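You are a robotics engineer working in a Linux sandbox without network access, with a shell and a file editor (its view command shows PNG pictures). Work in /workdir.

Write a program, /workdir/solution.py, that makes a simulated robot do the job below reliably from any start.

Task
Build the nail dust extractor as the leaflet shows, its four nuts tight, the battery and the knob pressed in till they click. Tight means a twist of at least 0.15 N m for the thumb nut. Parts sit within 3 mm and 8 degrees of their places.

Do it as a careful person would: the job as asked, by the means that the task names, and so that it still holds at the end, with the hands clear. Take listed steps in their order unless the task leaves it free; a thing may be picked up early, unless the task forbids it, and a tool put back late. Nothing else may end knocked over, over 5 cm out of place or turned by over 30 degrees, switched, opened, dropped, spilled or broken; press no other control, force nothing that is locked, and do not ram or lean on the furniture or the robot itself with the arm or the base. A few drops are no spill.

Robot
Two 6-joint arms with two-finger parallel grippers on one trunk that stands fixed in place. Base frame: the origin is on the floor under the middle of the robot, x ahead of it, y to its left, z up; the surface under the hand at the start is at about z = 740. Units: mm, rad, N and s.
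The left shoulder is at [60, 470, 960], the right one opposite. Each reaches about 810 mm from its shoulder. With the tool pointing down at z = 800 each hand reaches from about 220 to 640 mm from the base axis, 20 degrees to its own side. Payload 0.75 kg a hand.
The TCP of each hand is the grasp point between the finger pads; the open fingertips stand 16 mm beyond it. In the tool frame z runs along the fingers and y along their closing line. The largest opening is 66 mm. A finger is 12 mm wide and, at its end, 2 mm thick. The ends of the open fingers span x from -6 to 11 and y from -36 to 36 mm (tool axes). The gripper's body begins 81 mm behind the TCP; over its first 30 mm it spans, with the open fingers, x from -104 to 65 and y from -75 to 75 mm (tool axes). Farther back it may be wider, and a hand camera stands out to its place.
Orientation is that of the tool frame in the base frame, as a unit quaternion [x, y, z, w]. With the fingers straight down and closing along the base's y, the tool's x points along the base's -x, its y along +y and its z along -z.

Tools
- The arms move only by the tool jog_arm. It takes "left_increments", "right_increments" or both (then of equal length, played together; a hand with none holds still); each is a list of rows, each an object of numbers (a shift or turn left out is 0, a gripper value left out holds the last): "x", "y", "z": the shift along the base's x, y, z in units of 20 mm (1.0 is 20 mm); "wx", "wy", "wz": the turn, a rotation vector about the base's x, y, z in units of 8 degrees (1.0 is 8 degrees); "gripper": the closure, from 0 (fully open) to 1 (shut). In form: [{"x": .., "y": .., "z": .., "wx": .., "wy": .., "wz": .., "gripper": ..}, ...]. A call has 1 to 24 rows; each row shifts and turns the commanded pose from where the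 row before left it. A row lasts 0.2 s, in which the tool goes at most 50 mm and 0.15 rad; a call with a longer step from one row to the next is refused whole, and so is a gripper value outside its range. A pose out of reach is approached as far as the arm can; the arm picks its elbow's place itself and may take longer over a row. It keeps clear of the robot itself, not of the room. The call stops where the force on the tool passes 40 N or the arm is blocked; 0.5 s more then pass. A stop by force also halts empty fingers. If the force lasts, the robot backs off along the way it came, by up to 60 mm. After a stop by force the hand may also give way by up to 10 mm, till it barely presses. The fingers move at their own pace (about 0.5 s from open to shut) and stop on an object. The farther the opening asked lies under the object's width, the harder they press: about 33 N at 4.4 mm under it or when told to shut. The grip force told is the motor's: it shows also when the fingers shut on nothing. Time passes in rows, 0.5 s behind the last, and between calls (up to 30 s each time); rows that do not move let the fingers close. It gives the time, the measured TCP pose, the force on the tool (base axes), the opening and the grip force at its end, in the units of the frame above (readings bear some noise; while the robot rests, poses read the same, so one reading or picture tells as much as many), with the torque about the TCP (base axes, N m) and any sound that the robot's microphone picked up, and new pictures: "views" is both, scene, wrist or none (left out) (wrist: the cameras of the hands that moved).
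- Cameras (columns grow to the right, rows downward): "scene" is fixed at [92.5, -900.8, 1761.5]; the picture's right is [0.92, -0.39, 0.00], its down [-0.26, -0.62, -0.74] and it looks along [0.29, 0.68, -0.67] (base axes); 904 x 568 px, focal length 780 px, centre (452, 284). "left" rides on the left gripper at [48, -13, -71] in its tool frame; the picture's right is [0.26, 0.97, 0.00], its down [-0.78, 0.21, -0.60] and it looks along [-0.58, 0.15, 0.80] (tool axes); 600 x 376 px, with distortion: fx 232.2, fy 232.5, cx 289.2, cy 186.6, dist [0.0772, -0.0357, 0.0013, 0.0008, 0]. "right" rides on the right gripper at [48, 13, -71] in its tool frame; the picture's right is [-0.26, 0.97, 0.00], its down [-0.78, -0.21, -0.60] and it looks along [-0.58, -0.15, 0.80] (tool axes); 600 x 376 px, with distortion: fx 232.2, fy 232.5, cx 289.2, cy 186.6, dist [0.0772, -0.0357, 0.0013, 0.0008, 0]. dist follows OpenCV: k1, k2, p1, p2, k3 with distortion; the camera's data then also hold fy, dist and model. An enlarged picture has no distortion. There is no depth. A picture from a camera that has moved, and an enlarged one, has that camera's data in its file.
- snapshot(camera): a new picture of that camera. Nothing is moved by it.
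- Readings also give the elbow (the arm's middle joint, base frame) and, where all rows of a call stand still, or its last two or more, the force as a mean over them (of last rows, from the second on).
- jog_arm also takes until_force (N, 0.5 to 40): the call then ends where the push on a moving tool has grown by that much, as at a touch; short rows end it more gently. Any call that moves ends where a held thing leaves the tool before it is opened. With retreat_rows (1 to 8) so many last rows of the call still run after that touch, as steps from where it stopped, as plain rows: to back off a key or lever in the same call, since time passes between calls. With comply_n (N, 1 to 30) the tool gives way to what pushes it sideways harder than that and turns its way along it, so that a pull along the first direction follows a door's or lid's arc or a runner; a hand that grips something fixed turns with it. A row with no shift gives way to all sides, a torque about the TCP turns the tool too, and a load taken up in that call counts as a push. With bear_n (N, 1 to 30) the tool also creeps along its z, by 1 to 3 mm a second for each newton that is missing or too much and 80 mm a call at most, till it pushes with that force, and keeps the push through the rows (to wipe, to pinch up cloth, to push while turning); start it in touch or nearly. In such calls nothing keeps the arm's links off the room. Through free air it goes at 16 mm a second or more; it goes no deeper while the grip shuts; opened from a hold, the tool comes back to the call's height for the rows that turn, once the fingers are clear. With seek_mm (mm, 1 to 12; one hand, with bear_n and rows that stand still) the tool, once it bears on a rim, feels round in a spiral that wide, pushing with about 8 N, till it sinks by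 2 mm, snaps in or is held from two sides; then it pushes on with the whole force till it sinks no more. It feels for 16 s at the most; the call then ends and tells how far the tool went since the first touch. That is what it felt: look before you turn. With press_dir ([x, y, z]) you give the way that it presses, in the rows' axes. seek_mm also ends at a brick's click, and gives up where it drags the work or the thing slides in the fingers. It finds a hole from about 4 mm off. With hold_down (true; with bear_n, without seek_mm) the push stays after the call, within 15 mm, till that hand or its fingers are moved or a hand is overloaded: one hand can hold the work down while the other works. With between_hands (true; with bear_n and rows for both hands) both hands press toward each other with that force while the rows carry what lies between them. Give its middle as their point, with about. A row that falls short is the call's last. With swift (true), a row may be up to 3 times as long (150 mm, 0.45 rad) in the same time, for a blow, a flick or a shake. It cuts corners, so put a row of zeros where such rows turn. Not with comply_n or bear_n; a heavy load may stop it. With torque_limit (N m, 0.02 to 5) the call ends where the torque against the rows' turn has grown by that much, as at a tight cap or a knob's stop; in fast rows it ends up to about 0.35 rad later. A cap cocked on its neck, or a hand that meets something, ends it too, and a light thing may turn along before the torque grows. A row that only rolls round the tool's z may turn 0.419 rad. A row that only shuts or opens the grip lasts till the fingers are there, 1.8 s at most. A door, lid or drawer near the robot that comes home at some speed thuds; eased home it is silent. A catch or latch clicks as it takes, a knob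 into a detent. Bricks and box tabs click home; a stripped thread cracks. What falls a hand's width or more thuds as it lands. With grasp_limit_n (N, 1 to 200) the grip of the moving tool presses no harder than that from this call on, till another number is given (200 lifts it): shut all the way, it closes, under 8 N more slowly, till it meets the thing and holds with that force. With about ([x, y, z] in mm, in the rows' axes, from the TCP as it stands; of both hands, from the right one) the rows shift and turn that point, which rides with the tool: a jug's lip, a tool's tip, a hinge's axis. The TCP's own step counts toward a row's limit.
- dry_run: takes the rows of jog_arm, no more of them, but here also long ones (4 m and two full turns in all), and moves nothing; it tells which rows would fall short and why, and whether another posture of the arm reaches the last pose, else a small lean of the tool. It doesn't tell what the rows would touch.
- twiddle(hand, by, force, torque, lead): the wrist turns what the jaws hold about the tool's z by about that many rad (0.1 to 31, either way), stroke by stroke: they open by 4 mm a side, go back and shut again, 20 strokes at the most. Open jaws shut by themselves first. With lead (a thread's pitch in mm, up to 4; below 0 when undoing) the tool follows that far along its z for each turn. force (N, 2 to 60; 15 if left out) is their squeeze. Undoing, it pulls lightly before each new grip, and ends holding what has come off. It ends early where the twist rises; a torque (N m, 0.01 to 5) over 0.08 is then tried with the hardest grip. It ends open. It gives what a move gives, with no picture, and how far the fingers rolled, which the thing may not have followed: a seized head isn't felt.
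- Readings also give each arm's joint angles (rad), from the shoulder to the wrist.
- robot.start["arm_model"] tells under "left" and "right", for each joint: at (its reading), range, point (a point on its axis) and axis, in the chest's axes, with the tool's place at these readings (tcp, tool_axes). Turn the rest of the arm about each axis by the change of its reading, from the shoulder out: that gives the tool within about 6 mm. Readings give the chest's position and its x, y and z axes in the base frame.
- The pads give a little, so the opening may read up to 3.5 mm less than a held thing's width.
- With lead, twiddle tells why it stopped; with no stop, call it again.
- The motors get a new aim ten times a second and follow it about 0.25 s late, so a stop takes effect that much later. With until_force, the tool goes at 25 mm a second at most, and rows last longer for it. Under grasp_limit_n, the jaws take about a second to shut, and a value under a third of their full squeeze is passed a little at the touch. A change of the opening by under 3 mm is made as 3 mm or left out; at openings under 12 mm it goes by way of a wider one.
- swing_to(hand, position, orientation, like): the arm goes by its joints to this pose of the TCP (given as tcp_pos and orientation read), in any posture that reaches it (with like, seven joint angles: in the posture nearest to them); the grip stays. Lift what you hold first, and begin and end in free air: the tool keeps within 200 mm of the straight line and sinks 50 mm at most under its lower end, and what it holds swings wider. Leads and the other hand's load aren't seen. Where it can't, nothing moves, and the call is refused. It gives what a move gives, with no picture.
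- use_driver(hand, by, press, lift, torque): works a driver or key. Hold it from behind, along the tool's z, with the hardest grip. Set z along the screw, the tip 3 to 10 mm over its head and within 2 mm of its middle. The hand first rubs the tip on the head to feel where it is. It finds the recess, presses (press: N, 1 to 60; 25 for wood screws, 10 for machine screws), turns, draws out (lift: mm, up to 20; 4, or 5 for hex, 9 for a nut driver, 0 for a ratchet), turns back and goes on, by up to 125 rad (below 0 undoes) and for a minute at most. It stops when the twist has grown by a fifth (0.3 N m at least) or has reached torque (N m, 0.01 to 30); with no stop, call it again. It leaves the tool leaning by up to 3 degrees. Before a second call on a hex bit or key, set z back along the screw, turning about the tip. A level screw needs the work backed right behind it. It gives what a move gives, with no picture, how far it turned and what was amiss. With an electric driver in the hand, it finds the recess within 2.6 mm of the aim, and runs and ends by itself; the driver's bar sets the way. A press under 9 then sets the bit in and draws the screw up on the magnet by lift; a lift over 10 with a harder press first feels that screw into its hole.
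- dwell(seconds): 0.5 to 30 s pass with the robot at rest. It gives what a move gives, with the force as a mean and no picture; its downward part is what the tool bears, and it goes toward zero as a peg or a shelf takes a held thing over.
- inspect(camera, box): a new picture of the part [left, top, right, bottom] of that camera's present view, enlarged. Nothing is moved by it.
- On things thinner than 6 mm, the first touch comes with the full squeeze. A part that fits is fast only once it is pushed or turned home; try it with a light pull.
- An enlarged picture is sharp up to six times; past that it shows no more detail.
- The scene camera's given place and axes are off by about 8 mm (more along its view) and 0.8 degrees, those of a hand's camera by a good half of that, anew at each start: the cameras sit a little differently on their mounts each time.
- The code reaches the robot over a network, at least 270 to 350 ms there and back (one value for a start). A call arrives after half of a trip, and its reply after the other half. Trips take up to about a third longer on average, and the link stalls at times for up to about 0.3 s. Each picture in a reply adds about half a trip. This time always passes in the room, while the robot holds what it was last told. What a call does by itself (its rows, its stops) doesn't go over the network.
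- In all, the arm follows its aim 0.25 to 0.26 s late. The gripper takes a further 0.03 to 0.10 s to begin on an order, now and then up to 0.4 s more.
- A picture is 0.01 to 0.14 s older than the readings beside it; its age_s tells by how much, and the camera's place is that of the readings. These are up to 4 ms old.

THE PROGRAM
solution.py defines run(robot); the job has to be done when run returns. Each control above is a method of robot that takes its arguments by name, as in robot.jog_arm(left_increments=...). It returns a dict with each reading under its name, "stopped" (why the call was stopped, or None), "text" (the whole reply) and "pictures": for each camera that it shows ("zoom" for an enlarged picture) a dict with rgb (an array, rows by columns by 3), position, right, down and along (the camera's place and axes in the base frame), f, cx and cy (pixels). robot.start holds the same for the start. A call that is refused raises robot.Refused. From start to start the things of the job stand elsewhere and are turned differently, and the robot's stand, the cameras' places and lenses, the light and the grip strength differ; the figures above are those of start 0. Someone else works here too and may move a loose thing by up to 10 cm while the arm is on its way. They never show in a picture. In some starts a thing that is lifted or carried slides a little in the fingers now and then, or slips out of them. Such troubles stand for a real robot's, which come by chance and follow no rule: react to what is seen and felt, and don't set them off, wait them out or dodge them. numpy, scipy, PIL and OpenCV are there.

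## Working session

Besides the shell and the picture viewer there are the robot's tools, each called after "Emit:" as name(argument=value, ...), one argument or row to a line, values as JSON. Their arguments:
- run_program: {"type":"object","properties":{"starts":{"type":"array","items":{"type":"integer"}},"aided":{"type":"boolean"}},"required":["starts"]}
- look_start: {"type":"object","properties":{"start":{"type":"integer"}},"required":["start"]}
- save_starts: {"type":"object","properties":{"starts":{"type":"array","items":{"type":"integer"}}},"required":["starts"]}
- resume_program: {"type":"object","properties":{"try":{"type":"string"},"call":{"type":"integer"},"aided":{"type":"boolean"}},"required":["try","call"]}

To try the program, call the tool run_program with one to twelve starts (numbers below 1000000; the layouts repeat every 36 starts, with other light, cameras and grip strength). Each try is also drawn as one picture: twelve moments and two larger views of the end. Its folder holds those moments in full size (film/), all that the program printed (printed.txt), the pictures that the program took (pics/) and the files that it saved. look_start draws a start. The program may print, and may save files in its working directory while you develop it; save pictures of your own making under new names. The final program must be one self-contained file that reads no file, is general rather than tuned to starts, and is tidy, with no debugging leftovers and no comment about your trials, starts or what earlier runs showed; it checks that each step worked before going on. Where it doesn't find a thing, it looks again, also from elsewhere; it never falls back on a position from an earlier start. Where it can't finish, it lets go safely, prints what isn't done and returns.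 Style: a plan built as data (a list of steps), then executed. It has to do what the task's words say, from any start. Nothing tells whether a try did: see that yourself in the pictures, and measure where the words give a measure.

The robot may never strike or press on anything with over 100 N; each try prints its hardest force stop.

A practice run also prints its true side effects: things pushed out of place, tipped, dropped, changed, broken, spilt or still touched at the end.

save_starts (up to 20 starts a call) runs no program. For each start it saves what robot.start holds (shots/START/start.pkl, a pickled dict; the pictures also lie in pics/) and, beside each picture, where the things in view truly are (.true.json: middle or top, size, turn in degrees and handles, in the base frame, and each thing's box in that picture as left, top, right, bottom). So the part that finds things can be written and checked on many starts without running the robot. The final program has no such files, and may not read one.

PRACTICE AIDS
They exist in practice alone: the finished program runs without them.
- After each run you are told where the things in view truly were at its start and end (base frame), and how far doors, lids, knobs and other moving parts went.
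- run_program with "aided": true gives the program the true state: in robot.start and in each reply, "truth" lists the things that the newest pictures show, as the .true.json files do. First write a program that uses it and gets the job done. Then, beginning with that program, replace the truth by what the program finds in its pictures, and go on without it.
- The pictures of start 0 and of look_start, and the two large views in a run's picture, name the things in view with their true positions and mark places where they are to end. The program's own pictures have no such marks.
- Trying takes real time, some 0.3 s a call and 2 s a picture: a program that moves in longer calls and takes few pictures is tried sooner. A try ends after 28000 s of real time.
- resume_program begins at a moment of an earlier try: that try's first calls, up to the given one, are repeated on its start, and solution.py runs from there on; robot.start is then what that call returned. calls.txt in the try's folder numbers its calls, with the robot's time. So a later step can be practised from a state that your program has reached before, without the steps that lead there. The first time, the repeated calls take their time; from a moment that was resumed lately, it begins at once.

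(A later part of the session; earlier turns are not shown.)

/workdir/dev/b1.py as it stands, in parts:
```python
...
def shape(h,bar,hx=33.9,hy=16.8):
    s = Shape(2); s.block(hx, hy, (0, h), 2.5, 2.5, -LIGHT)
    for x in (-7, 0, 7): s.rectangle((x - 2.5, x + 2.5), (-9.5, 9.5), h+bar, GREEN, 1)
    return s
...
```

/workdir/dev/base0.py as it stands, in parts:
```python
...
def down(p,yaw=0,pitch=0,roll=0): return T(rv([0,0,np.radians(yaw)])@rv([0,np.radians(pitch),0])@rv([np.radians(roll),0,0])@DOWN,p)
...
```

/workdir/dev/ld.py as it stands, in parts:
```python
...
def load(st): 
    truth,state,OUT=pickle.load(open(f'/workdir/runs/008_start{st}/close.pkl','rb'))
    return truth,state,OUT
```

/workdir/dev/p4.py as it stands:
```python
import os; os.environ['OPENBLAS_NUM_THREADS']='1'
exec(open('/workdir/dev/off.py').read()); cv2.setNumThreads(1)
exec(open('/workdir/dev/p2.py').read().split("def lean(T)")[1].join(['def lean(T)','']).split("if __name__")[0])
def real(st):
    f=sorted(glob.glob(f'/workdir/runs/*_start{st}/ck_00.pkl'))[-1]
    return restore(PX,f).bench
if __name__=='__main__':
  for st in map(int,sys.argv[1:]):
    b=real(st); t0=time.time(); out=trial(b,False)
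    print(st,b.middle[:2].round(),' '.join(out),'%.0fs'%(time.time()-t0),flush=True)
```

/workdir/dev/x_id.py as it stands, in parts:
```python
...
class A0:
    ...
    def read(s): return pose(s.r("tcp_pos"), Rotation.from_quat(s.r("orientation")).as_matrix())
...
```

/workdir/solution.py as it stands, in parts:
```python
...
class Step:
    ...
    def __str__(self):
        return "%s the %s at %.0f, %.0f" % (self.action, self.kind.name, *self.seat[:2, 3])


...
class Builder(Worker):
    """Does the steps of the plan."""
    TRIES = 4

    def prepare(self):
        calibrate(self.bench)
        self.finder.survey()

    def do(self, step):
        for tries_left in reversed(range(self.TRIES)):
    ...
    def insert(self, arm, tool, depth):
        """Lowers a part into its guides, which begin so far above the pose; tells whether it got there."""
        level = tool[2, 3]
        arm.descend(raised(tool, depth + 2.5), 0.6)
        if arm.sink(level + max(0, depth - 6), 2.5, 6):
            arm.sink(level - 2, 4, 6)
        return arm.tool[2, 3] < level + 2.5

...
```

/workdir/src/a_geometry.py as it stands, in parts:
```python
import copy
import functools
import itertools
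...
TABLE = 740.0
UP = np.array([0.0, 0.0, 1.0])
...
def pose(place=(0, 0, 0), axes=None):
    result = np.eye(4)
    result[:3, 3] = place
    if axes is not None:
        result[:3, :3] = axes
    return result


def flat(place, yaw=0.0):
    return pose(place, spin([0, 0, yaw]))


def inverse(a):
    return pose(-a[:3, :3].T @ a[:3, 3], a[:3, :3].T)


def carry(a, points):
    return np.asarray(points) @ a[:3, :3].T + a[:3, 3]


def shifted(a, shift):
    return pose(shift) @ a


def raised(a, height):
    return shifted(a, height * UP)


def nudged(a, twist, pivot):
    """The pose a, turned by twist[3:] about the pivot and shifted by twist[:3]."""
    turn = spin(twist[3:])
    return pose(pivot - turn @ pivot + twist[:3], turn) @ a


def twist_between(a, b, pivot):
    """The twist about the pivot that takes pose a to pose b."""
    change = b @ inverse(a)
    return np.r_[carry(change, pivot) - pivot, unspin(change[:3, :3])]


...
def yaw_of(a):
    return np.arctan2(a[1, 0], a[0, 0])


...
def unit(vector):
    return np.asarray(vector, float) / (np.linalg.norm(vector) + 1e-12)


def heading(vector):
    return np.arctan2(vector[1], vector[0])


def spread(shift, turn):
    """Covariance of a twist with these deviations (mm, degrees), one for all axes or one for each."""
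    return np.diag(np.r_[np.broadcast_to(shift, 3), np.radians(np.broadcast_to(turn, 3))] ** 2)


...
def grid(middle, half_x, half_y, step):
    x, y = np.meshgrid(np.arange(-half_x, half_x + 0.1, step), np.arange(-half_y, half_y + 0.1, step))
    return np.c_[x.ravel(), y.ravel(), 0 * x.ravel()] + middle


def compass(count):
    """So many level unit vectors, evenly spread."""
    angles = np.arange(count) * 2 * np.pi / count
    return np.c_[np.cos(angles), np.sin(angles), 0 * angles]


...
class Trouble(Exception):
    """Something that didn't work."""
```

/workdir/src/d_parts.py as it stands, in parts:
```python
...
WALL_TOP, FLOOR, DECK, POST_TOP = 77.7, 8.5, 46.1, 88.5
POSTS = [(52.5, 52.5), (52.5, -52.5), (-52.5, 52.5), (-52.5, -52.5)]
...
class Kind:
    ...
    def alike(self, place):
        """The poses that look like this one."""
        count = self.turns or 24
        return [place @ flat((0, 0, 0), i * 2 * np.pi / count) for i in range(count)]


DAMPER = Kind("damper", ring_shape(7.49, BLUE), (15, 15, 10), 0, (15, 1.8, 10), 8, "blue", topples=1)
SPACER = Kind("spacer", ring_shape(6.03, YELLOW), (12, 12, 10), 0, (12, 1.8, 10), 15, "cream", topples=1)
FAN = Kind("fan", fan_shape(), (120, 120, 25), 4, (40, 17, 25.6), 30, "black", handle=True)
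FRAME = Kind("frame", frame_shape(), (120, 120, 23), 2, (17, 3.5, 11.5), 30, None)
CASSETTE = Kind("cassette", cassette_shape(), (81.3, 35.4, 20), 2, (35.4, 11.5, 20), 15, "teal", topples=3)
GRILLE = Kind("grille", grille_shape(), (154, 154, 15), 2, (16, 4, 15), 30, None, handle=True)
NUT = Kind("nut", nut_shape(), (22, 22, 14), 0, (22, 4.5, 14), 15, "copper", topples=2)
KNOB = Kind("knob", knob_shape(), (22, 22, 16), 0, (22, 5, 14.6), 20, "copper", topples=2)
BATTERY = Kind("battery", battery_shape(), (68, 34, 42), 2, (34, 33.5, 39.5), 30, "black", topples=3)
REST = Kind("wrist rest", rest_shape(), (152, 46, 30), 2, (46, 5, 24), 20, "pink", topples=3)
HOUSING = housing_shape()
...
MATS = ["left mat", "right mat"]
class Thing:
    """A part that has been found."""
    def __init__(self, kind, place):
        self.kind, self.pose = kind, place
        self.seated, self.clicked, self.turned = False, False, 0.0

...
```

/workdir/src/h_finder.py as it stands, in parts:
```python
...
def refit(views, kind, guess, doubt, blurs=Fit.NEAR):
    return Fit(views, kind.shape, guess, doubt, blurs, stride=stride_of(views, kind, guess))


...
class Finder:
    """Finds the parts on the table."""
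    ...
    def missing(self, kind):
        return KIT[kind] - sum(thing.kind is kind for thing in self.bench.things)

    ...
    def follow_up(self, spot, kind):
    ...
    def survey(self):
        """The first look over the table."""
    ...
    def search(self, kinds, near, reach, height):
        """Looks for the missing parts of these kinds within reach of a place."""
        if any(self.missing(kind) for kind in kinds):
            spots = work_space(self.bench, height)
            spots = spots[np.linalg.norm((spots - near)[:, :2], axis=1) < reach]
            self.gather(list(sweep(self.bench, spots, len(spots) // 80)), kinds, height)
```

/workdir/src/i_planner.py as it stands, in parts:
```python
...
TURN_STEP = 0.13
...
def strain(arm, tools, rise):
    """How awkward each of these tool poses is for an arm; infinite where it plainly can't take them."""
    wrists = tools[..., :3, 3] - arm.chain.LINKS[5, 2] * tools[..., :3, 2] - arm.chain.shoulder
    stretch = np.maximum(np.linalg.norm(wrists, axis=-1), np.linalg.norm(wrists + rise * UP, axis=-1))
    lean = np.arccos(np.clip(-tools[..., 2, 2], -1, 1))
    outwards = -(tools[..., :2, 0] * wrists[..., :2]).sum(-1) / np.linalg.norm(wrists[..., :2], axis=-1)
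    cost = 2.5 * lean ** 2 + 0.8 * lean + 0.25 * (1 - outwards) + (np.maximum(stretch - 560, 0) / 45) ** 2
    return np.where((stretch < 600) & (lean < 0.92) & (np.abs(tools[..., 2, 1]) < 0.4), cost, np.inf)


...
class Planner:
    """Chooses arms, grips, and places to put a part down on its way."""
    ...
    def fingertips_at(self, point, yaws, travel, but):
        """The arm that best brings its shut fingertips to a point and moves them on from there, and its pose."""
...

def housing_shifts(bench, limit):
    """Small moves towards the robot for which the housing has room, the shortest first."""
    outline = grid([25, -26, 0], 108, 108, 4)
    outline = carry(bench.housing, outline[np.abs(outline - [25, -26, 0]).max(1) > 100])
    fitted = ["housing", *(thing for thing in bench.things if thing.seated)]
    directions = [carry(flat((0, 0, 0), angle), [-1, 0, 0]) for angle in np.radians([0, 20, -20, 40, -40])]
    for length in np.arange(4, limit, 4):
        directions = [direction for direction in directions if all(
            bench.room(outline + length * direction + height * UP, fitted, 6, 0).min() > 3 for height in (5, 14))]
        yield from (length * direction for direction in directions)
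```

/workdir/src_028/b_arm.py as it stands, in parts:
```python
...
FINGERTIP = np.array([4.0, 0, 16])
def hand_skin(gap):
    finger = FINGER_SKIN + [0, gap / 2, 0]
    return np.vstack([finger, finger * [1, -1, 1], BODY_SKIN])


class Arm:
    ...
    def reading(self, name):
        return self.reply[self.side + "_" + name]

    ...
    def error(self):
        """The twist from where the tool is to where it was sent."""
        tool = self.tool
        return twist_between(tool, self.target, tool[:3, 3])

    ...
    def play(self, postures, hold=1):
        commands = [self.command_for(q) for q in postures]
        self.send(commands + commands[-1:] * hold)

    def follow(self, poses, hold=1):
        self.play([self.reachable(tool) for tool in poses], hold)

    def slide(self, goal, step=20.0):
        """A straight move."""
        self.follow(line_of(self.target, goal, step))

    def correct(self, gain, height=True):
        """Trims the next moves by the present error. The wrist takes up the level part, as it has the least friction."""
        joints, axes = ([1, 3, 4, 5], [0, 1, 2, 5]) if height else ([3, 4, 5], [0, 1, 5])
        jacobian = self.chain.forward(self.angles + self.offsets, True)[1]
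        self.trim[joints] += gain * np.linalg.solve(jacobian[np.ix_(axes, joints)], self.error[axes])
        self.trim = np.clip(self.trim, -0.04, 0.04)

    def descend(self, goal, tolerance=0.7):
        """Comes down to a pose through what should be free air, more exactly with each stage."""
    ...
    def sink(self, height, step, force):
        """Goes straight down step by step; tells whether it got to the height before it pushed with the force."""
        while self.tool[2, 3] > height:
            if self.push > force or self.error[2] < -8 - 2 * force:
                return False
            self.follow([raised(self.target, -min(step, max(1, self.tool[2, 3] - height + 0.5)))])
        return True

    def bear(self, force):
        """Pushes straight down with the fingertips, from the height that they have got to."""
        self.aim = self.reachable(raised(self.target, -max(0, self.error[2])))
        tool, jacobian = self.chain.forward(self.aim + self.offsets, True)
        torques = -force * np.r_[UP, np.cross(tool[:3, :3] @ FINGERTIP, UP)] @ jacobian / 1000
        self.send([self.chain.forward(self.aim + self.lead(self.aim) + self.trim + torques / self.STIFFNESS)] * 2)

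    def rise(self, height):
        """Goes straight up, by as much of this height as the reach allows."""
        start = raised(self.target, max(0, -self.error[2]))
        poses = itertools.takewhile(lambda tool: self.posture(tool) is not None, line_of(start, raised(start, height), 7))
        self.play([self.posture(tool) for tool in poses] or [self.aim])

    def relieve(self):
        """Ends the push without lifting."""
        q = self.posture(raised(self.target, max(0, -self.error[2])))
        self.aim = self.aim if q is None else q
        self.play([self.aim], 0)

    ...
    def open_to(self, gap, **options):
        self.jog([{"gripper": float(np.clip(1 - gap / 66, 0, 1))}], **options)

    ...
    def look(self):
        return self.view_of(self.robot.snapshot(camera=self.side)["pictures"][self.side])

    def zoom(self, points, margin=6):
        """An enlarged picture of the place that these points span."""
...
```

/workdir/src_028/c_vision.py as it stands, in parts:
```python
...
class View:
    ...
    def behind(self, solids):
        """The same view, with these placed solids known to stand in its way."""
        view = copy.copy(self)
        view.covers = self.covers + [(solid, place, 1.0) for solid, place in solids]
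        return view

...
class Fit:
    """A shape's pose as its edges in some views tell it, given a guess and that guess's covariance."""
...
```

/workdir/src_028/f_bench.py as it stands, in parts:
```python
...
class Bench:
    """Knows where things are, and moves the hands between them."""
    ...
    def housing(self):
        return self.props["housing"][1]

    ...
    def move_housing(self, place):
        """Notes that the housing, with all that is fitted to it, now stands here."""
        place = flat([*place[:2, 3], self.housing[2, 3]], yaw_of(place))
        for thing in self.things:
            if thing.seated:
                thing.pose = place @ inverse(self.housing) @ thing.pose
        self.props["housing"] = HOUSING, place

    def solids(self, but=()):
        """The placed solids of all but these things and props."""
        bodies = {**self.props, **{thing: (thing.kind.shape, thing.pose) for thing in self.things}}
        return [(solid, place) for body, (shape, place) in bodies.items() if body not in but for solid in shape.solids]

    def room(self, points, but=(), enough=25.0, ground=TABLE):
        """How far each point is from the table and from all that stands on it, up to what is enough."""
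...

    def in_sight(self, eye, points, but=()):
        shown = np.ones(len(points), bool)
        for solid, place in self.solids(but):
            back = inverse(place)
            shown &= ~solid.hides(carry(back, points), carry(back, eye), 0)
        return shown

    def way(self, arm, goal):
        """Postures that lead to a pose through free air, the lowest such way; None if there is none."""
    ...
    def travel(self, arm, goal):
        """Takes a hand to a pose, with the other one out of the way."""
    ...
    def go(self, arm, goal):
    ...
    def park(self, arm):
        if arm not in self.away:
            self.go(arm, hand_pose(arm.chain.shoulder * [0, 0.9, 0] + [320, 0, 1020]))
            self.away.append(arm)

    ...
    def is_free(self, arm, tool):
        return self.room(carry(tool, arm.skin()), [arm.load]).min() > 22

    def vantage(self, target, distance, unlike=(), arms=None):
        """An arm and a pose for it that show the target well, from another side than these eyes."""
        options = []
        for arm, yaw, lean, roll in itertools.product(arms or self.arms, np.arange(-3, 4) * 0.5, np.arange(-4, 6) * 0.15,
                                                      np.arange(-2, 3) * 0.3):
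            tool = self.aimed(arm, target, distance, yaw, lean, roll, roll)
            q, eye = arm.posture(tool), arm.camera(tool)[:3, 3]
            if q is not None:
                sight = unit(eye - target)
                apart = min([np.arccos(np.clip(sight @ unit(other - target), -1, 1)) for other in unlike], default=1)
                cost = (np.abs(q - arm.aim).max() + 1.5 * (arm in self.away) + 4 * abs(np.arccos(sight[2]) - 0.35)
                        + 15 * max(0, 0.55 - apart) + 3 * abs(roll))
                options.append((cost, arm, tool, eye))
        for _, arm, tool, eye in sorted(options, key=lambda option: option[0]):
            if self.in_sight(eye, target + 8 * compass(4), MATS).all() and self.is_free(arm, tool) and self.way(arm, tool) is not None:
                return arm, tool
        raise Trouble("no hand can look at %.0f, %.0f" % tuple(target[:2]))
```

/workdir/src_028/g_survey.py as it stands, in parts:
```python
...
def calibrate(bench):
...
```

View /workdir/out/m.png

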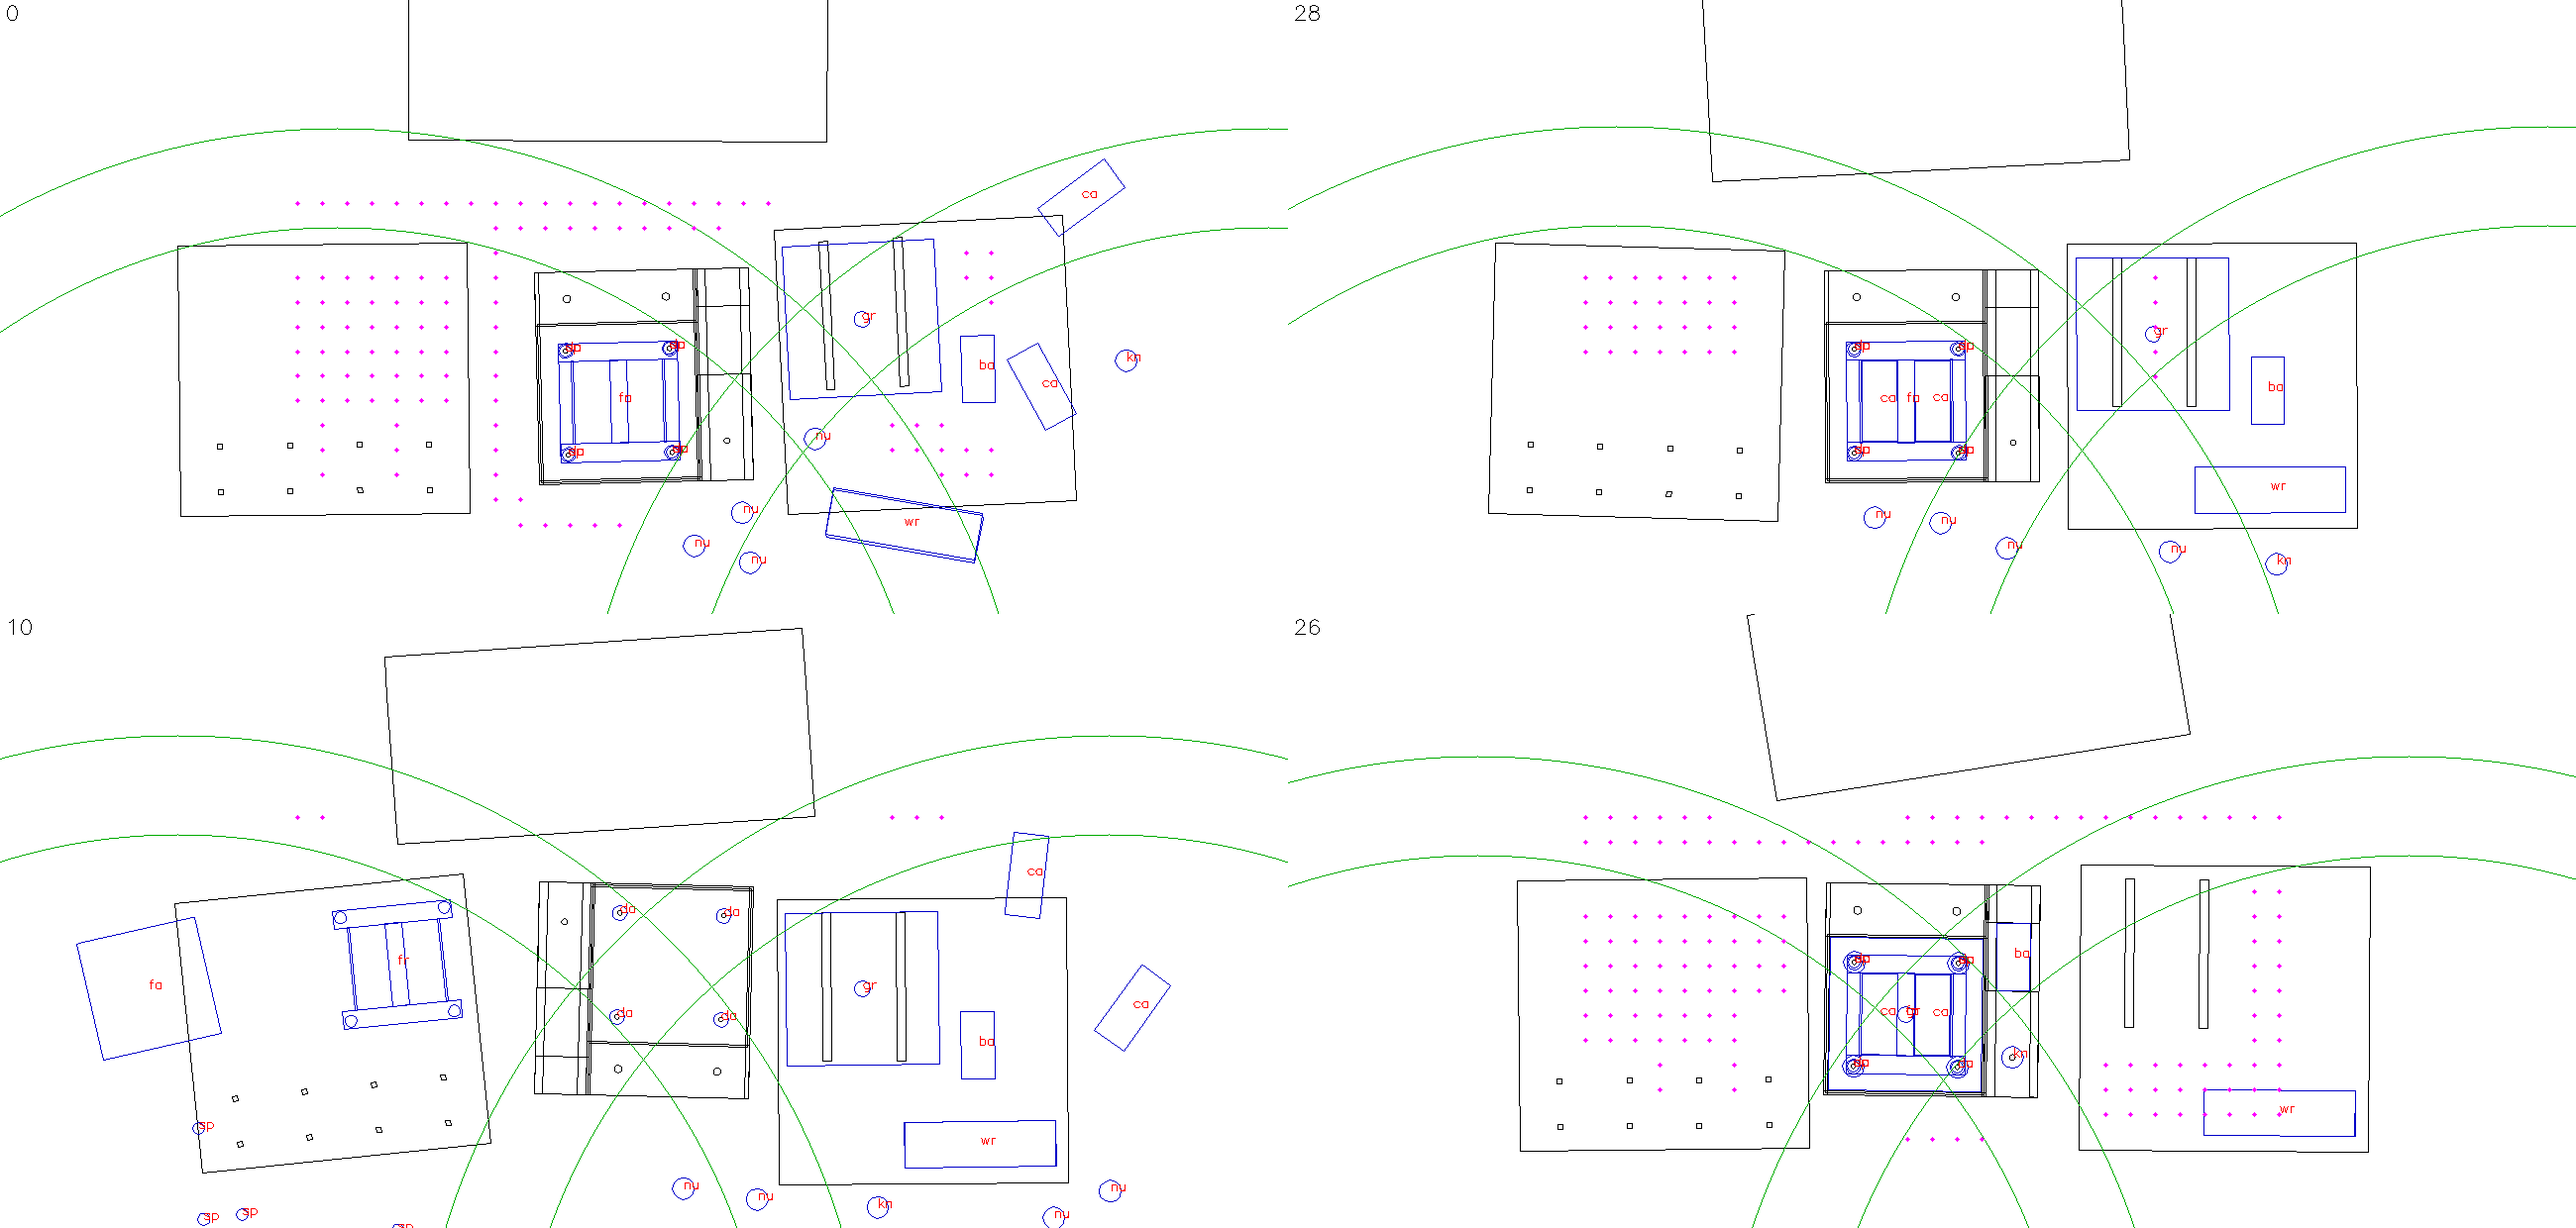

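```bash
cd /workdir && cat > src/j_worker.py <<'E'


# ---------------------------------------------------------------- handling

def close_view(arm, kind, place, margin):
    return arm.zoom(carry(place, kind.middle + (kind.corners - kind.middle) * (1 + margin / kind.radius)), 2)


class Worker:
    """Takes parts up and puts them down."""

    def __init__(self, robot):
        self.bench = Bench(robot)
        self.finder = Finder(self.bench)
        self.shunned, self.lost, self.held = [], {}, None

    @property
    def planner(self):
        return Planner(self.bench, self.shunned)

    def lose(self, thing, why=""):
        """Notes that it is no longer known where a part is."""
        self.bench.things.remove(thing)
        self.lost[thing.kind] = thing
        for arm in self.bench.arms:
            arm.load = None if arm.load is thing else arm.load
        return Trouble("the %s %s" % (thing.kind.name, why))

    def find_again(self, kind):
        """Looks for a lost part under the place where it last was, then around that, and then everywhere."""
        bench, thing = self.bench, self.lost.pop(kind, None)
        if thing and self.finder.missing(kind):
            spot = bench.landing(thing)
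            self.finder.follow_up(spot, kind)
            self.finder.search([kind], spot, 150, 110)
        for _ in range(2):
            if not bench.loose(kind):
                self.finder.search([kind], bench.middle, 700, 110)

    def check_place(self, arm, thing):
        """Makes sure from above that a part still lies where it did, and tells its place more exactly."""
        view = close_view(arm, thing.kind, thing.pose, 10)
        tilt = 0.3 if thing.kind.radius < 15 else 1
        doubt = spread([2, 2, 0.8], [tilt, tilt, 2])
        fit = refit([view], thing.kind, thing.pose, doubt, Fit.WIDE)
        if fit.quality < 0.65:
            fit = max((refit([view], thing.kind, shifted(thing.pose, 3 * shift), doubt, Fit.WIDE) for shift in [UP, -UP, *compass(6)]),
                      key=lambda fit: fit.support)
        if fit.quality < 0.5:
            raise self.lose(thing, "isn't where it was")
        thing.pose = fit.pose

    def check_hold(self, arm):
        """Makes sure by the fingers' gap that a part is still in the hand."""
        arm.load.pose = arm.tool @ arm.grip
        if arm.gap < arm.width - 5:
            raise self.lose(arm.load, "has left the hand")

    def check_load(self, arm):
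        """Finds out how a part sits in the hand, as it may have slid or swung between the fingers."""
        self.check_hold(arm)
        kind = arm.load.kind
        view = close_view(arm, kind, arm.load.pose, 10)
        view.tinted = kind is not SPACER
        guess, doubt = view.tool @ arm.grip, spread([1.2, 1.2, 0.7], 1.5)
        fit = refit([view], kind, guess, doubt)
        slips = [nudged(guess, np.r_[-drop * UP, swing * view.tool[:3, 1]], carry(view.tool, FINGERTIP - 4 * UP))
                 for drop, swing in itertools.product((0, 3, 6), (0, -0.15, 0.15))]
        slid = max((refit([view], kind, slip, doubt * 3, Fit.WIDE) for slip in slips), key=lambda fit: fit.support)
        fit = slid if slid.support > 1.15 * fit.support else fit
        if fit.quality < 0.42:
            raise Trouble("the %s doesn't sit right in the hand" % kind.name)
        arm.grip = inverse(view.tool) @ fit.pose

    def take(self, how):
        arm, thing = how.arm, how.thing
        arm.open_to(how.opening)
        self.bench.travel(arm, raised(thing.pose @ how.grip, 40))
        self.check_place(arm, thing)
        tool = thing.pose @ how.grip
        self.shunned.append(tool)
        arm.descend(tool, 1.0)
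        arm.open_to(0, grasp_limit_n=thing.kind.squeeze)
        if not how.width - 5 < arm.gap < how.span + 2.5:
            raise self.lose(thing, "isn't between the fingers")
        arm.load, arm.width, self.held = thing, how.width, (thing.pose, tool)
        arm.grip = shifted(inverse(how.grip), (inverse(arm.tool) @ tool)[:3, 3] * [1, 0, 1])
        arm.rise(40)
        self.check_hold(arm)

    def let_go(self, arm, rise, play=6):
        arm.relieve()
        arm.load.pose = arm.tool @ arm.grip
        arm.open_to(max(arm.width, arm.gap) + play)
        arm.load = None
        arm.rise(rise)

    def set_down(self, arm, place, tool):
        """Puts what a hand holds down by touch, about at this place and with the hand turned so."""
        skin = arm.load.kind.skin
        tool = raised(tool, carry(place, skin)[:, 2].min() - carry(tool @ arm.grip, skin)[:, 2].min())
        self.bench.travel(arm, raised(tool, 40))
        self.check_hold(arm)
        arm.slide(raised(tool, 14), 10)
        arm.correct(0.85)
        arm.sink(tool[2, 3] - 6, 2.5, 3)
        self.let_go(arm, 40)

    def relay(self, how):
        """Puts a part down on its way, and sees how it has come to lie."""
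        thing = how.thing
        self.set_down(how.arm, how.goal, how.goal @ how.grip)
        self.lose(thing)
        self.find_again(thing.kind)

    def clear_hands(self):
        """Gets the hands into free air, and puts back what they hold."""
        for arm in self.bench.arms:
            if arm.load:
                with contextlib.suppress(Trouble):
                    self.check_hold(arm)
            if arm not in self.bench.away:
                if not arm.load and arm.reading("grasp_force") > 2:
                    arm.open_to(arm.gap + 10)
                arm.rise(40)
            if arm.load:
                thing = arm.load
                self.set_down(arm, *self.held)
                self.lose(thing)

    def among_parts(self, view, but=None):
        """The view with the fitted parts and the hand's load known to stand in its way."""
        things = [thing for thing in self.bench.things if thing.seated and thing is not but]
        view = view.behind((solid, thing.pose) for thing in things for solid in thing.kind.shape.solids)
        view.covers += view.load
        return view

    def housing_from(self, arm):
        """The housing's pose as it shows from here."""
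        fit = Fit([self.among_parts(arm.look())], HOUSING, self.bench.housing, spread([1.5, 1.5, 0.5], [0.1, 0.1, 0.4]), Fit.FINE)
        if fit.quality < 0.3:
            raise Trouble("the housing isn't where it was")
        return fit.pose

    def locate_housing(self):
        """Looks where the housing now stands."""
        bench, eyes = self.bench, []
        for _ in range(3):
            arm, tool = bench.vantage(carry(bench.housing, (25, -26, 60)), 280, eyes)
            bench.travel(arm, tool)
            view, doubt = arm.look(), spread([4, 4, 0.7], [0.15, 0.15, 2])
            fit = Fit([self.among_parts(view)], HOUSING, bench.housing, doubt)
            if fit.quality < 0.6:
                yaws = yaw_of(bench.housing) + np.radians(np.arange(-42, 43, 3))
                guesses = search([view], HOUSING, grid(bench.housing[:3, 3], 120, 120, 6), yaws, 6)
                fit = max([fit] + [Fit([view], HOUSING, guess, doubt) for _, guess in guesses], key=lambda fit: fit.support)
            if fit.quality > 0.42:
                return bench.move_housing(fit.pose)
            eyes.append(view.eye)
        raise Trouble("the housing isn't to be seen")

    def pull_housing(self, shift):
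        """Draws the housing along with the shut fingertips inside its wall."""
        bench, middle = self.bench, np.array([25, -26, WALL_TOP - 10])
        along = unit(shift) @ bench.housing[:3, :3]
        axis = np.abs(along).argmax()
        point = middle + along * (62 * np.sign(along[axis]) - middle[axis]) / along[axis]
        point[1 - axis] = np.clip(point[1 - axis], -28, 28)
        arm, tool = self.planner.fingertips_at(carry(bench.housing, point), np.arange(24) * np.pi / 12, shift, [])
        points = carry(tool, hand_skin(0))
        slack = next((gone for gone in range(30) if bench.room(points + gone * unit(shift)).min() < 0), 30)
        arm.open_to(0, grasp_limit_n=10)
        bench.travel(arm, raised(tool, 30))
        arm.descend(tool, 1.5)
        arm.slide(shifted(tool, shift + slack * unit(shift)), 4)
        bench.move_housing(shifted(bench.housing, shift))
        arm.slide(shifted(tool, shift + slack / 3 * unit(shift)), 4)
        arm.rise(30)
        self.locate_housing()
E
cat > src/k_builder.py <<'E'


# ---------------------------------------------------------------- the job

class Step:
    """One line of the plan: which kind of part goes where in the housing's frame, and what is then done to it.

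    mouth: the height at which the part meets its guides. low: the height at which it is let go, if not in its seat.
    drops: from there it slides into its seat. play: by how much the fingers open to let it go.
    """

    def __init__(self, kind, place, yaw=0.0, mouth=POST_TOP, low=None, drops=False, play=6, then=None):
        self.kind, self.seat, self.mouth, self.play, self.then = kind, flat(place, yaw), mouth, play, then
        self.low = low or place[2]
        self.rests = place[2] if drops else self.low
        self.rise = max(mouth + 22, POST_TOP + 15) - self.low

    def at(self, height):
        return raised(self.seat, height - self.seat[2, 3])

    def next_carry(self, planner):
        bench = planner.bench
        return planner.next_carry(bench.loose(self.kind), self.kind.alike(bench.housing @ self.at(self.low)), self.rise, self.play)

    def __str__(self):
        return "the %s at %.0f, %.0f" % (self.kind.name, *self.seat[:2, 3])


PLAN = [
    *[Step(DAMPER, (x, y, FLOOR), low=79, drops=True) for x, y in POSTS],
    Step(FAN, (0, 0, 18.5)),
    *[Step(SPACER, (x, y, 43.5), low=79, drops=True) for x, y in POSTS],
    Step(FRAME, (0, 0, 53.5)),
    *[Step(CASSETTE, (0, y, 55.5), mouth=65.5) for y in (26.7, -26.7)],
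    Step(GRILLE, (0, 0, 76.5)),
    *[Step(NUT, (x, y, 78.4), low=83.4, then="tighten") for x, y in POSTS],
    Step(KNOB, (-42, -108, 48), mouth=56, low=50, then="press"),
    Step(BATTERY, (59.5, -108, 21.5), mouth=DECK, low=37.5, play=4, then="press"),
    Step(REST, (105, 0, WALL_TOP), yaw=np.pi / 2, mouth=87),
]
PITCH = 0.8


def rehearsal(bench, steps, shift):
    """How many of these steps the hands couldn't get through with the housing shifted so, and their effort till then."""
    bench = copy.copy(bench)
    bench.things, bench.props = [copy.copy(thing) for thing in bench.things], dict(bench.props)
    bench.move_housing(shifted(bench.housing, shift))
    effort = 0.0
    for done, step in enumerate(steps):
        for _ in range(4 * bool(bench.loose(step.kind))):
            how = step.next_carry(Planner(bench))
            if how is None:
                return len(steps) - done, effort
            effort += how.cost
            if how.stop is None:
                how.thing.pose, how.thing.seated = bench.housing @ step.seat, True
                break
            how.thing.pose = how.stop
    return 0, effort


class Builder(Worker):
    """Does the steps of the plan."""
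    TRIES = 6

    def prepare(self):
        calibrate(self.bench)
        self.finder.survey()

    def do(self, step):
        for attempt in range(self.TRIES):
            try:
                if attempt:
                    self.recover(step)
                thing = self.part_at(step) or self.fit(step)
                if step.then and not thing.fast:
                    getattr(self, step.then)(step, thing)
                    self.locate_housing()
                return
            except Trouble as trouble:
                print("%s: %s" % (step, trouble))
        raise Trouble("%s failed %d times" % (step, self.TRIES))

    def recover(self, step):
        """Frees the hands, and finds out where the housing stands and whether the step's part is in its seat."""
        self.clear_hands()
        self.locate_housing()
        thing, lost, place = self.part_at(step), self.lost.get(step.kind), self.bench.housing @ step.at(step.rests)
        if not thing and lost and np.linalg.norm((lost.middle - place[:3, 3])[:2]) < 40:
            thing = Thing(step.kind, place)
        if thing:
            arm, tool = self.bench.vantage(carry(thing.pose, 2.3 * thing.kind.middle), 150 + 1.5 * thing.kind.radius, but=[thing])
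            self.bench.travel(arm, tool)
            if self.sighted(arm, thing) is None:
                if thing.seated:
                    self.lose(thing)
            elif not thing.seated:
                thing.seated = True
                self.bench.things.append(thing)

    def part_at(self, step):
        """The part that is in a step's seat, if any."""
        seat = (self.bench.housing @ step.seat)[:2, 3]
        return next((thing for thing in self.bench.things
                     if thing.kind is step.kind and thing.seated and np.linalg.norm(thing.pose[:2, 3] - seat) < 10), None)

    def make_room(self, step):
        """Draws the open housing a little nearer, if the rest of the plan can't be done where it stands."""
        bench, steps = self.bench, PLAN[PLAN.index(step):]
        undone, _ = rehearsal(bench, steps, np.zeros(3))
        if undone and any(later.kind is GRILLE for later in steps):
            outcomes = [(*rehearsal(bench, steps, shift), tuple(shift)) for shift in housing_shifts(bench)]
            if outcomes and min(outcomes)[0] < undone:
                self.pull_housing(np.array(min(outcomes)[2]))

    def fetch(self, step):
        """Gets a part into a hand that can take it to its seat."""
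        self.find_again(step.kind)
        if step.kind is GRILLE:
            self.make_room(step)
        for _ in range(5):
            if not self.bench.loose(step.kind):
                raise Trouble("no such part is to be seen")
            how = step.next_carry(self.planner)
            if not how:
                self.make_room(step)
                how = step.next_carry(self.planner)
            if not how:
                raise self.lose(self.bench.loose(step.kind)[0], "can't be got to its place")
            self.take(how)
            if how.stop is None:
                return how
            self.relay(how)
        raise Trouble("it doesn't get within reach")

    def fit(self, step):
        how = self.fetch(step)
        arm, thing, goal = how.arm, how.thing, inverse(self.bench.housing) @ how.goal
        self.check_load(arm)
        for miss in [np.zeros(3), np.zeros(3), *compass(4)]:
            self.bench.travel(arm, raised(self.bench.housing @ goal @ inverse(arm.grip), step.rise))
            self.check_load(arm)
            place = self.housing_from(arm) @ goal
            if self.insert(arm, shifted(place, miss) @ inverse(arm.grip), step.mouth - step.low):
                break
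            arm.rise(step.rise)
        else:
            raise Trouble("it doesn't go in")
        self.let_go(arm, step.rise, step.play)
        thing.pose = raised(place, step.rests - step.low)
        if self.sighted(arm, thing) is None:
            raise self.lose(thing, "doesn't show in its seat")
        thing.pose, thing.seated, self.shunned = self.bench.housing @ raised(goal, step.rests - step.low), True, []
        return thing

    def insert(self, arm, tool, depth):
        """Lowers a part into its guides, which begin so far above the pose; tells whether it got there."""
        level = tool[2, 3]
        arm.descend(raised(tool, depth + 2.5), 0.6)
        if arm.sink(level + max(0, depth - 6), 2.5, 6):
            arm.sink(level - 2, 4, 6)
        return arm.tool[2, 3] < level + 2.5

    def sighted(self, arm, thing):
        """A part's pose as it shows from here; None if it doesn't show where it should be."""
        view = self.among_parts(close_view(arm, thing.kind, thing.pose, 8), thing)
        view = view.behind((solid, self.bench.housing) for solid in HOUSING.solids)
        view.tinted = thing.kind not in (SPACER, KNOB)
        fit = refit([view], thing.kind, thing.pose, spread([1, 1, 2], 1), Fit.WIDE)
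        miss = twist_between(thing.pose, fit.pose, thing.middle)
        good = fit.quality > 0.5 and np.hypot(*miss[:2]) < 3 and abs(miss[2]) < 4 and np.linalg.norm(miss[3:5]) < 0.12
        return fit.pose if good else None

    def tighten(self, step, nut):
        arm, grips = self.planner.stroke(nut)
        arm.open_to(36)
        self.bench.travel(arm, raised(pose(nut.pose[:3, 3]) @ grips[0], 12))
        looked, firm = -np.inf, 0
        while firm < 2:
            if nut.turned > looked + 6:
                place, looked = self.sighted(arm, nut), nut.turned
                if place is None:
                    raise Trouble("it doesn't show on its post")
                nut.pose = pose(place[:3, 3])
            if nut.turned > 70:
                raise Trouble("it doesn't get tight")
            firm = (firm + 1) * self.turn(arm, nut, grips, nut.turned > 30)
        nut.fast = True
        arm.rise(30)

    def turn(self, arm, nut, grips, carefully):
        """One stroke, from above the nut and back there; tells whether the nut was tight."""
        tools = [raised(nut.pose @ grip, -i * TURN_STEP * PITCH / (2 * np.pi)) for i, grip in enumerate(grips)]
        arm.slide(tools[0], 2.5)
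        arm.correct(0.6)
        if np.linalg.norm(arm.error[:3]) > 2.5:
            arm.play([arm.aim])
        arm.open_to(0, grasp_limit_n=40 if carefully else NUT.squeeze)
        if abs(arm.gap - 21) > 2.5:
            raise Trouble("it isn't between the fingers")
        done, twists, tight = 1, [], False
        while done < len(tools) and not tight:
            piece = tools[done:done + 2 if carefully else None]
            arm.follow(piece)
            done += len(piece)
            twists.append(arm.twist)
            tight = carefully and (twists[-1] > 0.33 or sum(twists[-3:]) > 0.65)
        arm.open_to(36)
        nut.pose, nut.turned = raised(nut.pose, tools[done - 1][2, 3] - tools[0][2, 3]), nut.turned + (done - 1) * TURN_STEP
        arm.follow([raised(tool, 5) for tool in tools[done - 1::-1]])
        return tight

    def press(self, step, thing):
        """Presses on a part's middle with the shut fingertips, harder and harder till it clicks."""
        top, stroke = carry(thing.pose, 2 * thing.kind.middle), (self.bench.housing @ step.seat)[2, 3] - thing.pose[2, 3]
        outwards = [heading(top - arm.chain.shoulder) for arm in self.bench.arms]
        arm, tool = self.planner.fingertips_at(top, outwards, stroke * UP, [thing])
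        arm.open_to(0, grasp_limit_n=10)
        self.bench.travel(arm, raised(tool, 30))
        arm.descend(raised(tool, 5))
        arm.clicked, force = False, 6
        arm.sink(tool[2, 3] + stroke - 3, 1.5, 3)
        while not arm.clicked and force < 36:
            level = arm.tool[2, 3]
            arm.bear(force)
            force += 2.5 * (level - arm.tool[2, 3] < 0.7)
        thing.pose, thing.fast = raised(thing.pose, np.clip(arm.tool[2, 3] - tool[2, 3], stroke, 0)), arm.clicked
        arm.bear(0)
        arm.rise(30)
        if not thing.fast:
            raise Trouble("it doesn't click")

    def finish(self):
        """Leaves the hands empty and clear of the work."""
        for _ in range(2):
            with contextlib.suppress(Trouble):
                self.clear_hands()
                for arm in self.bench.arms:
                    self.bench.park(arm)
                return
        for arm in self.bench.arms:
            with contextlib.suppress(Trouble):
                if arm.load:
                    arm.sink(TABLE, 4, 3)
                    self.let_go(arm, 60)


def run(robot):
    builder, steps = Builder(robot), list(PLAN)
    try:
        builder.prepare()
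        while steps:
            builder.do(steps[0])
            steps.pop(0)
    except (Trouble, robot.Refused) as trouble:
        print("Stopped, as %s. Not done:" % trouble, "; ".join(map(str, steps)))
    builder.finish()
E
python - <<'E'
def sub(f,a,b):
    s=open(f).read(); assert s.count(a)==1,(f,a,s.count(a)); open(f,'w').write(s.replace(a,b))
sub('src/a_geometry.py',"import copy\n","import contextlib\nimport copy\n")
sub('src/d_parts.py',"self.seated, self.clicked, self.turned = False, False, 0.0","self.seated, self.fast, self.turned = False, False, 0.0")
sub('src/i_planner.py',"cost = 2.5 * lean ** 2 + 0.8 * lean + 0.25 * (1 - outwards) + (np.maximum(stretch - 560, 0) / 45) ** 2",
"cost = (2.5 * lean ** 2 + 0.8 * lean + (np.maximum(lean - 0.7, 0) / 0.12) ** 2 + 0.25 * (1 - outwards)\n            + (np.maximum(stretch - 560, 0) / 45) ** 2)")
s=open('src/i_planner.py').read()
s=s[:s.index('def housing_shifts')]+'''def housing_shifts(bench):
    """For some directions towards the robot, the longest move that the housing has room for, within 40 mm of where it was found."""
    outline = grid([25, -26, 0], 108, 108, 4)
    outline = carry(bench.housing, outline[np.abs(outline - [25, -26, 0]).max(1) > 100])
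    outline = np.vstack([outline + 5 * UP, outline + 14 * UP])
    fitted = ["housing", *(thing for thing in bench.things if thing.seated)]
    so_far = (carry(bench.housing, (25, -26, 0)) - bench.middle) * [1, 1, 0]
    for direction in compass(18)[7:12]:
        shifts = list(itertools.takewhile(
            lambda shift: np.linalg.norm(so_far + shift) < 41 and bench.room(outline + shift, fitted, 6, 0).min() > 4,
            np.outer(np.arange(8, 60, 2), direction)))
        yield from shifts[-1:]
'''
open('src/i_planner.py','w').write(s)
sub('src/f_bench.py','''    def solids(self, but=()):''','''    def loose(self, kind):
        return [thing for thing in self.things if thing.kind is kind and not thing.seated]

    def solids(self, but=()):''')
sub('src/f_bench.py','''    def in_sight(self''','''    def landing(self, thing):
        """A spot a little over the foot of a part that has fallen straight down."""
        points = carry(thing.pose, thing.kind.skin)
        fall = next(fall for fall in itertools.count(0, 3) if self.room(points - fall * UP, [thing]).min() < 3)
        return np.r_[thing.middle[:2], points[:, 2].min() - fall + 7]

    def in_sight(self''')
sub('src/f_bench.py',"def vantage(self, target, distance, unlike=(), arms=None):","def vantage(self, target, distance, unlike=(), arms=None, but=()):")
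sub('src/f_bench.py',"""            if self.in_sight(eye, target + 8 * compass(4), MATS).all() and self.is_free(arm, tool) and self.way(arm, tool) is not None:
""","""            if (self.in_sight(eye, target + 8 * compass(4), [*MATS, *but]).all() and self.is_free(arm, tool)
                    and self.way(arm, tool) is not None):
""")
E
cat > dev/p7.py <<'E'
exec(open('/workdir/dev/p4.py').read().rsplit("if __name__",1)[0])
for st in map(int,sys.argv[1:]):
    b=real(st); t0=time.time(); r=rehearsal(b,PLAN,np.zeros(3)); print(st,r,'%.0fs'%(time.time()-t0),flush=True)
    if r[0]:
        for s in housing_shifts(b):
            t0=time.time(); print('    ',s,rehearsal(b,PLAN,s),'%.0fs'%(time.time()-t0),flush=True)
E
(python dev/p7.py 1 3 7 10 > out/a.txt 2>&1 &) ; python dev/p7.py 16 25 26 27; sleep 30; cat out/a.txt
```

```text
16 (17, np.float64(1.7122728862888883)) 1s
     [-24.5  20.6   0. ] (17, np.float64(1.1831967177909803)) 1s
     [-37.6  13.7   0. ] (17, np.float64(1.575386075764837)) 2s
     [-38.   0.   0.] (17, np.float64(2.0539939814001387)) 2s
     [-35.7 -13.    0. ] (17, np.float64(2.0627775194301274)) 1s
     [-18.4 -15.4   0. ] (17, np.float64(1.6115949941014345)) 1s
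25 (17, np.float64(4.626236437969222)) 1s
     [-24.5  20.6   0. ] (17, np.float64(3.4300262720796972)) 1s
     [-24.4   8.9   0. ] (17, np.float64(3.7578699016329873)) 1s
     [-26.   0.   0.] (17, np.float64(3.9196780054480715)) 1s
     [-24.4  -8.9   0. ] (17, np.float64(4.138431249989313)) 1s
     [-26.  -21.9   0. ] (17, np.float64(4.512308941556848)) 1s
26 (1, np.float64(27.49614073093824)) 9s
     [-12.3  10.3   0. ] (10, np.float64(7.353123776643757)) 4s
     [-24.4   8.9   0. ] (10, np.float64(6.283159864826768)) 3s
     [-24.   0.   0.] (10, np.float64(7.738202081815392)) 3s
     [-24.4  -8.9   0. ] (1, np.float64(20.023391912611274)) 3s
     [-24.5 -20.6   0. ] (0, np.float64(25.3021608542554)) 5s
27 (12, np.float64(5.080810132117483)) 1s
     [-30.6  25.7   0. ] (12, np.float64(2.525428796861383)) 1s
     [-33.8  12.3   0. ] (12, np.float64(2.7754881167008683)) 1s
     [-34.   0.   0.] (12, np.float64(3.1649505744064617)) 1s
     [-33.8 -12.3   0. ] (12, np.float64(3.689926759485863)) 1s
     [-13.8 -11.6   0. ] (12, np.float64(4.794394334947249)) 1s
1 (17, np.float64(2.399333406225176)) 1s
     [-12.3  10.3   0. ] (0, np.float64(23.60791538607669)) 8s
     [-24.4   8.9   0. ] (0, np.float64(21.244400955815227)) 4s
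     [-24.   0.   0.] (0, np.float64(19.936056846957193)) 3s
     [-24.4  -8.9   0. ] (0, np.float64(16.549249680219663)) 2s
     [-26.  -21.9   0. ] (0, np.float64(15.690285527904447)) 2s
3 (17, np.float64(0.7536584675805195)) 1s
     [-12.3  10.3   0. ] (17, np.float64(0.479752225662594)) 1s
     [-16.9   6.2   0. ] (17, np.float64(0.47660246790327176)) 1s
     [-36.   0.   0.] (0, np.float64(22.77526213279309)) 5s
     [-37.6 -13.7   0. ] (0, np.float64(17.78815653340976)) 6s
     [-30.6 -25.7   0. ] (0, np.float64(18.952612209665276)) 5s
7 (4, np.float64(21.64720504178156)) 9s
     [-15.3  12.9   0. ] (0, np.float64(26.126593263722896)) 8s
     [-28.2  10.3   0. ] (0, np.float64(24.76736481876654)) 7s
     [-28.   0.   0.] (0, np.float64(23.980700143174353)) 6s
```

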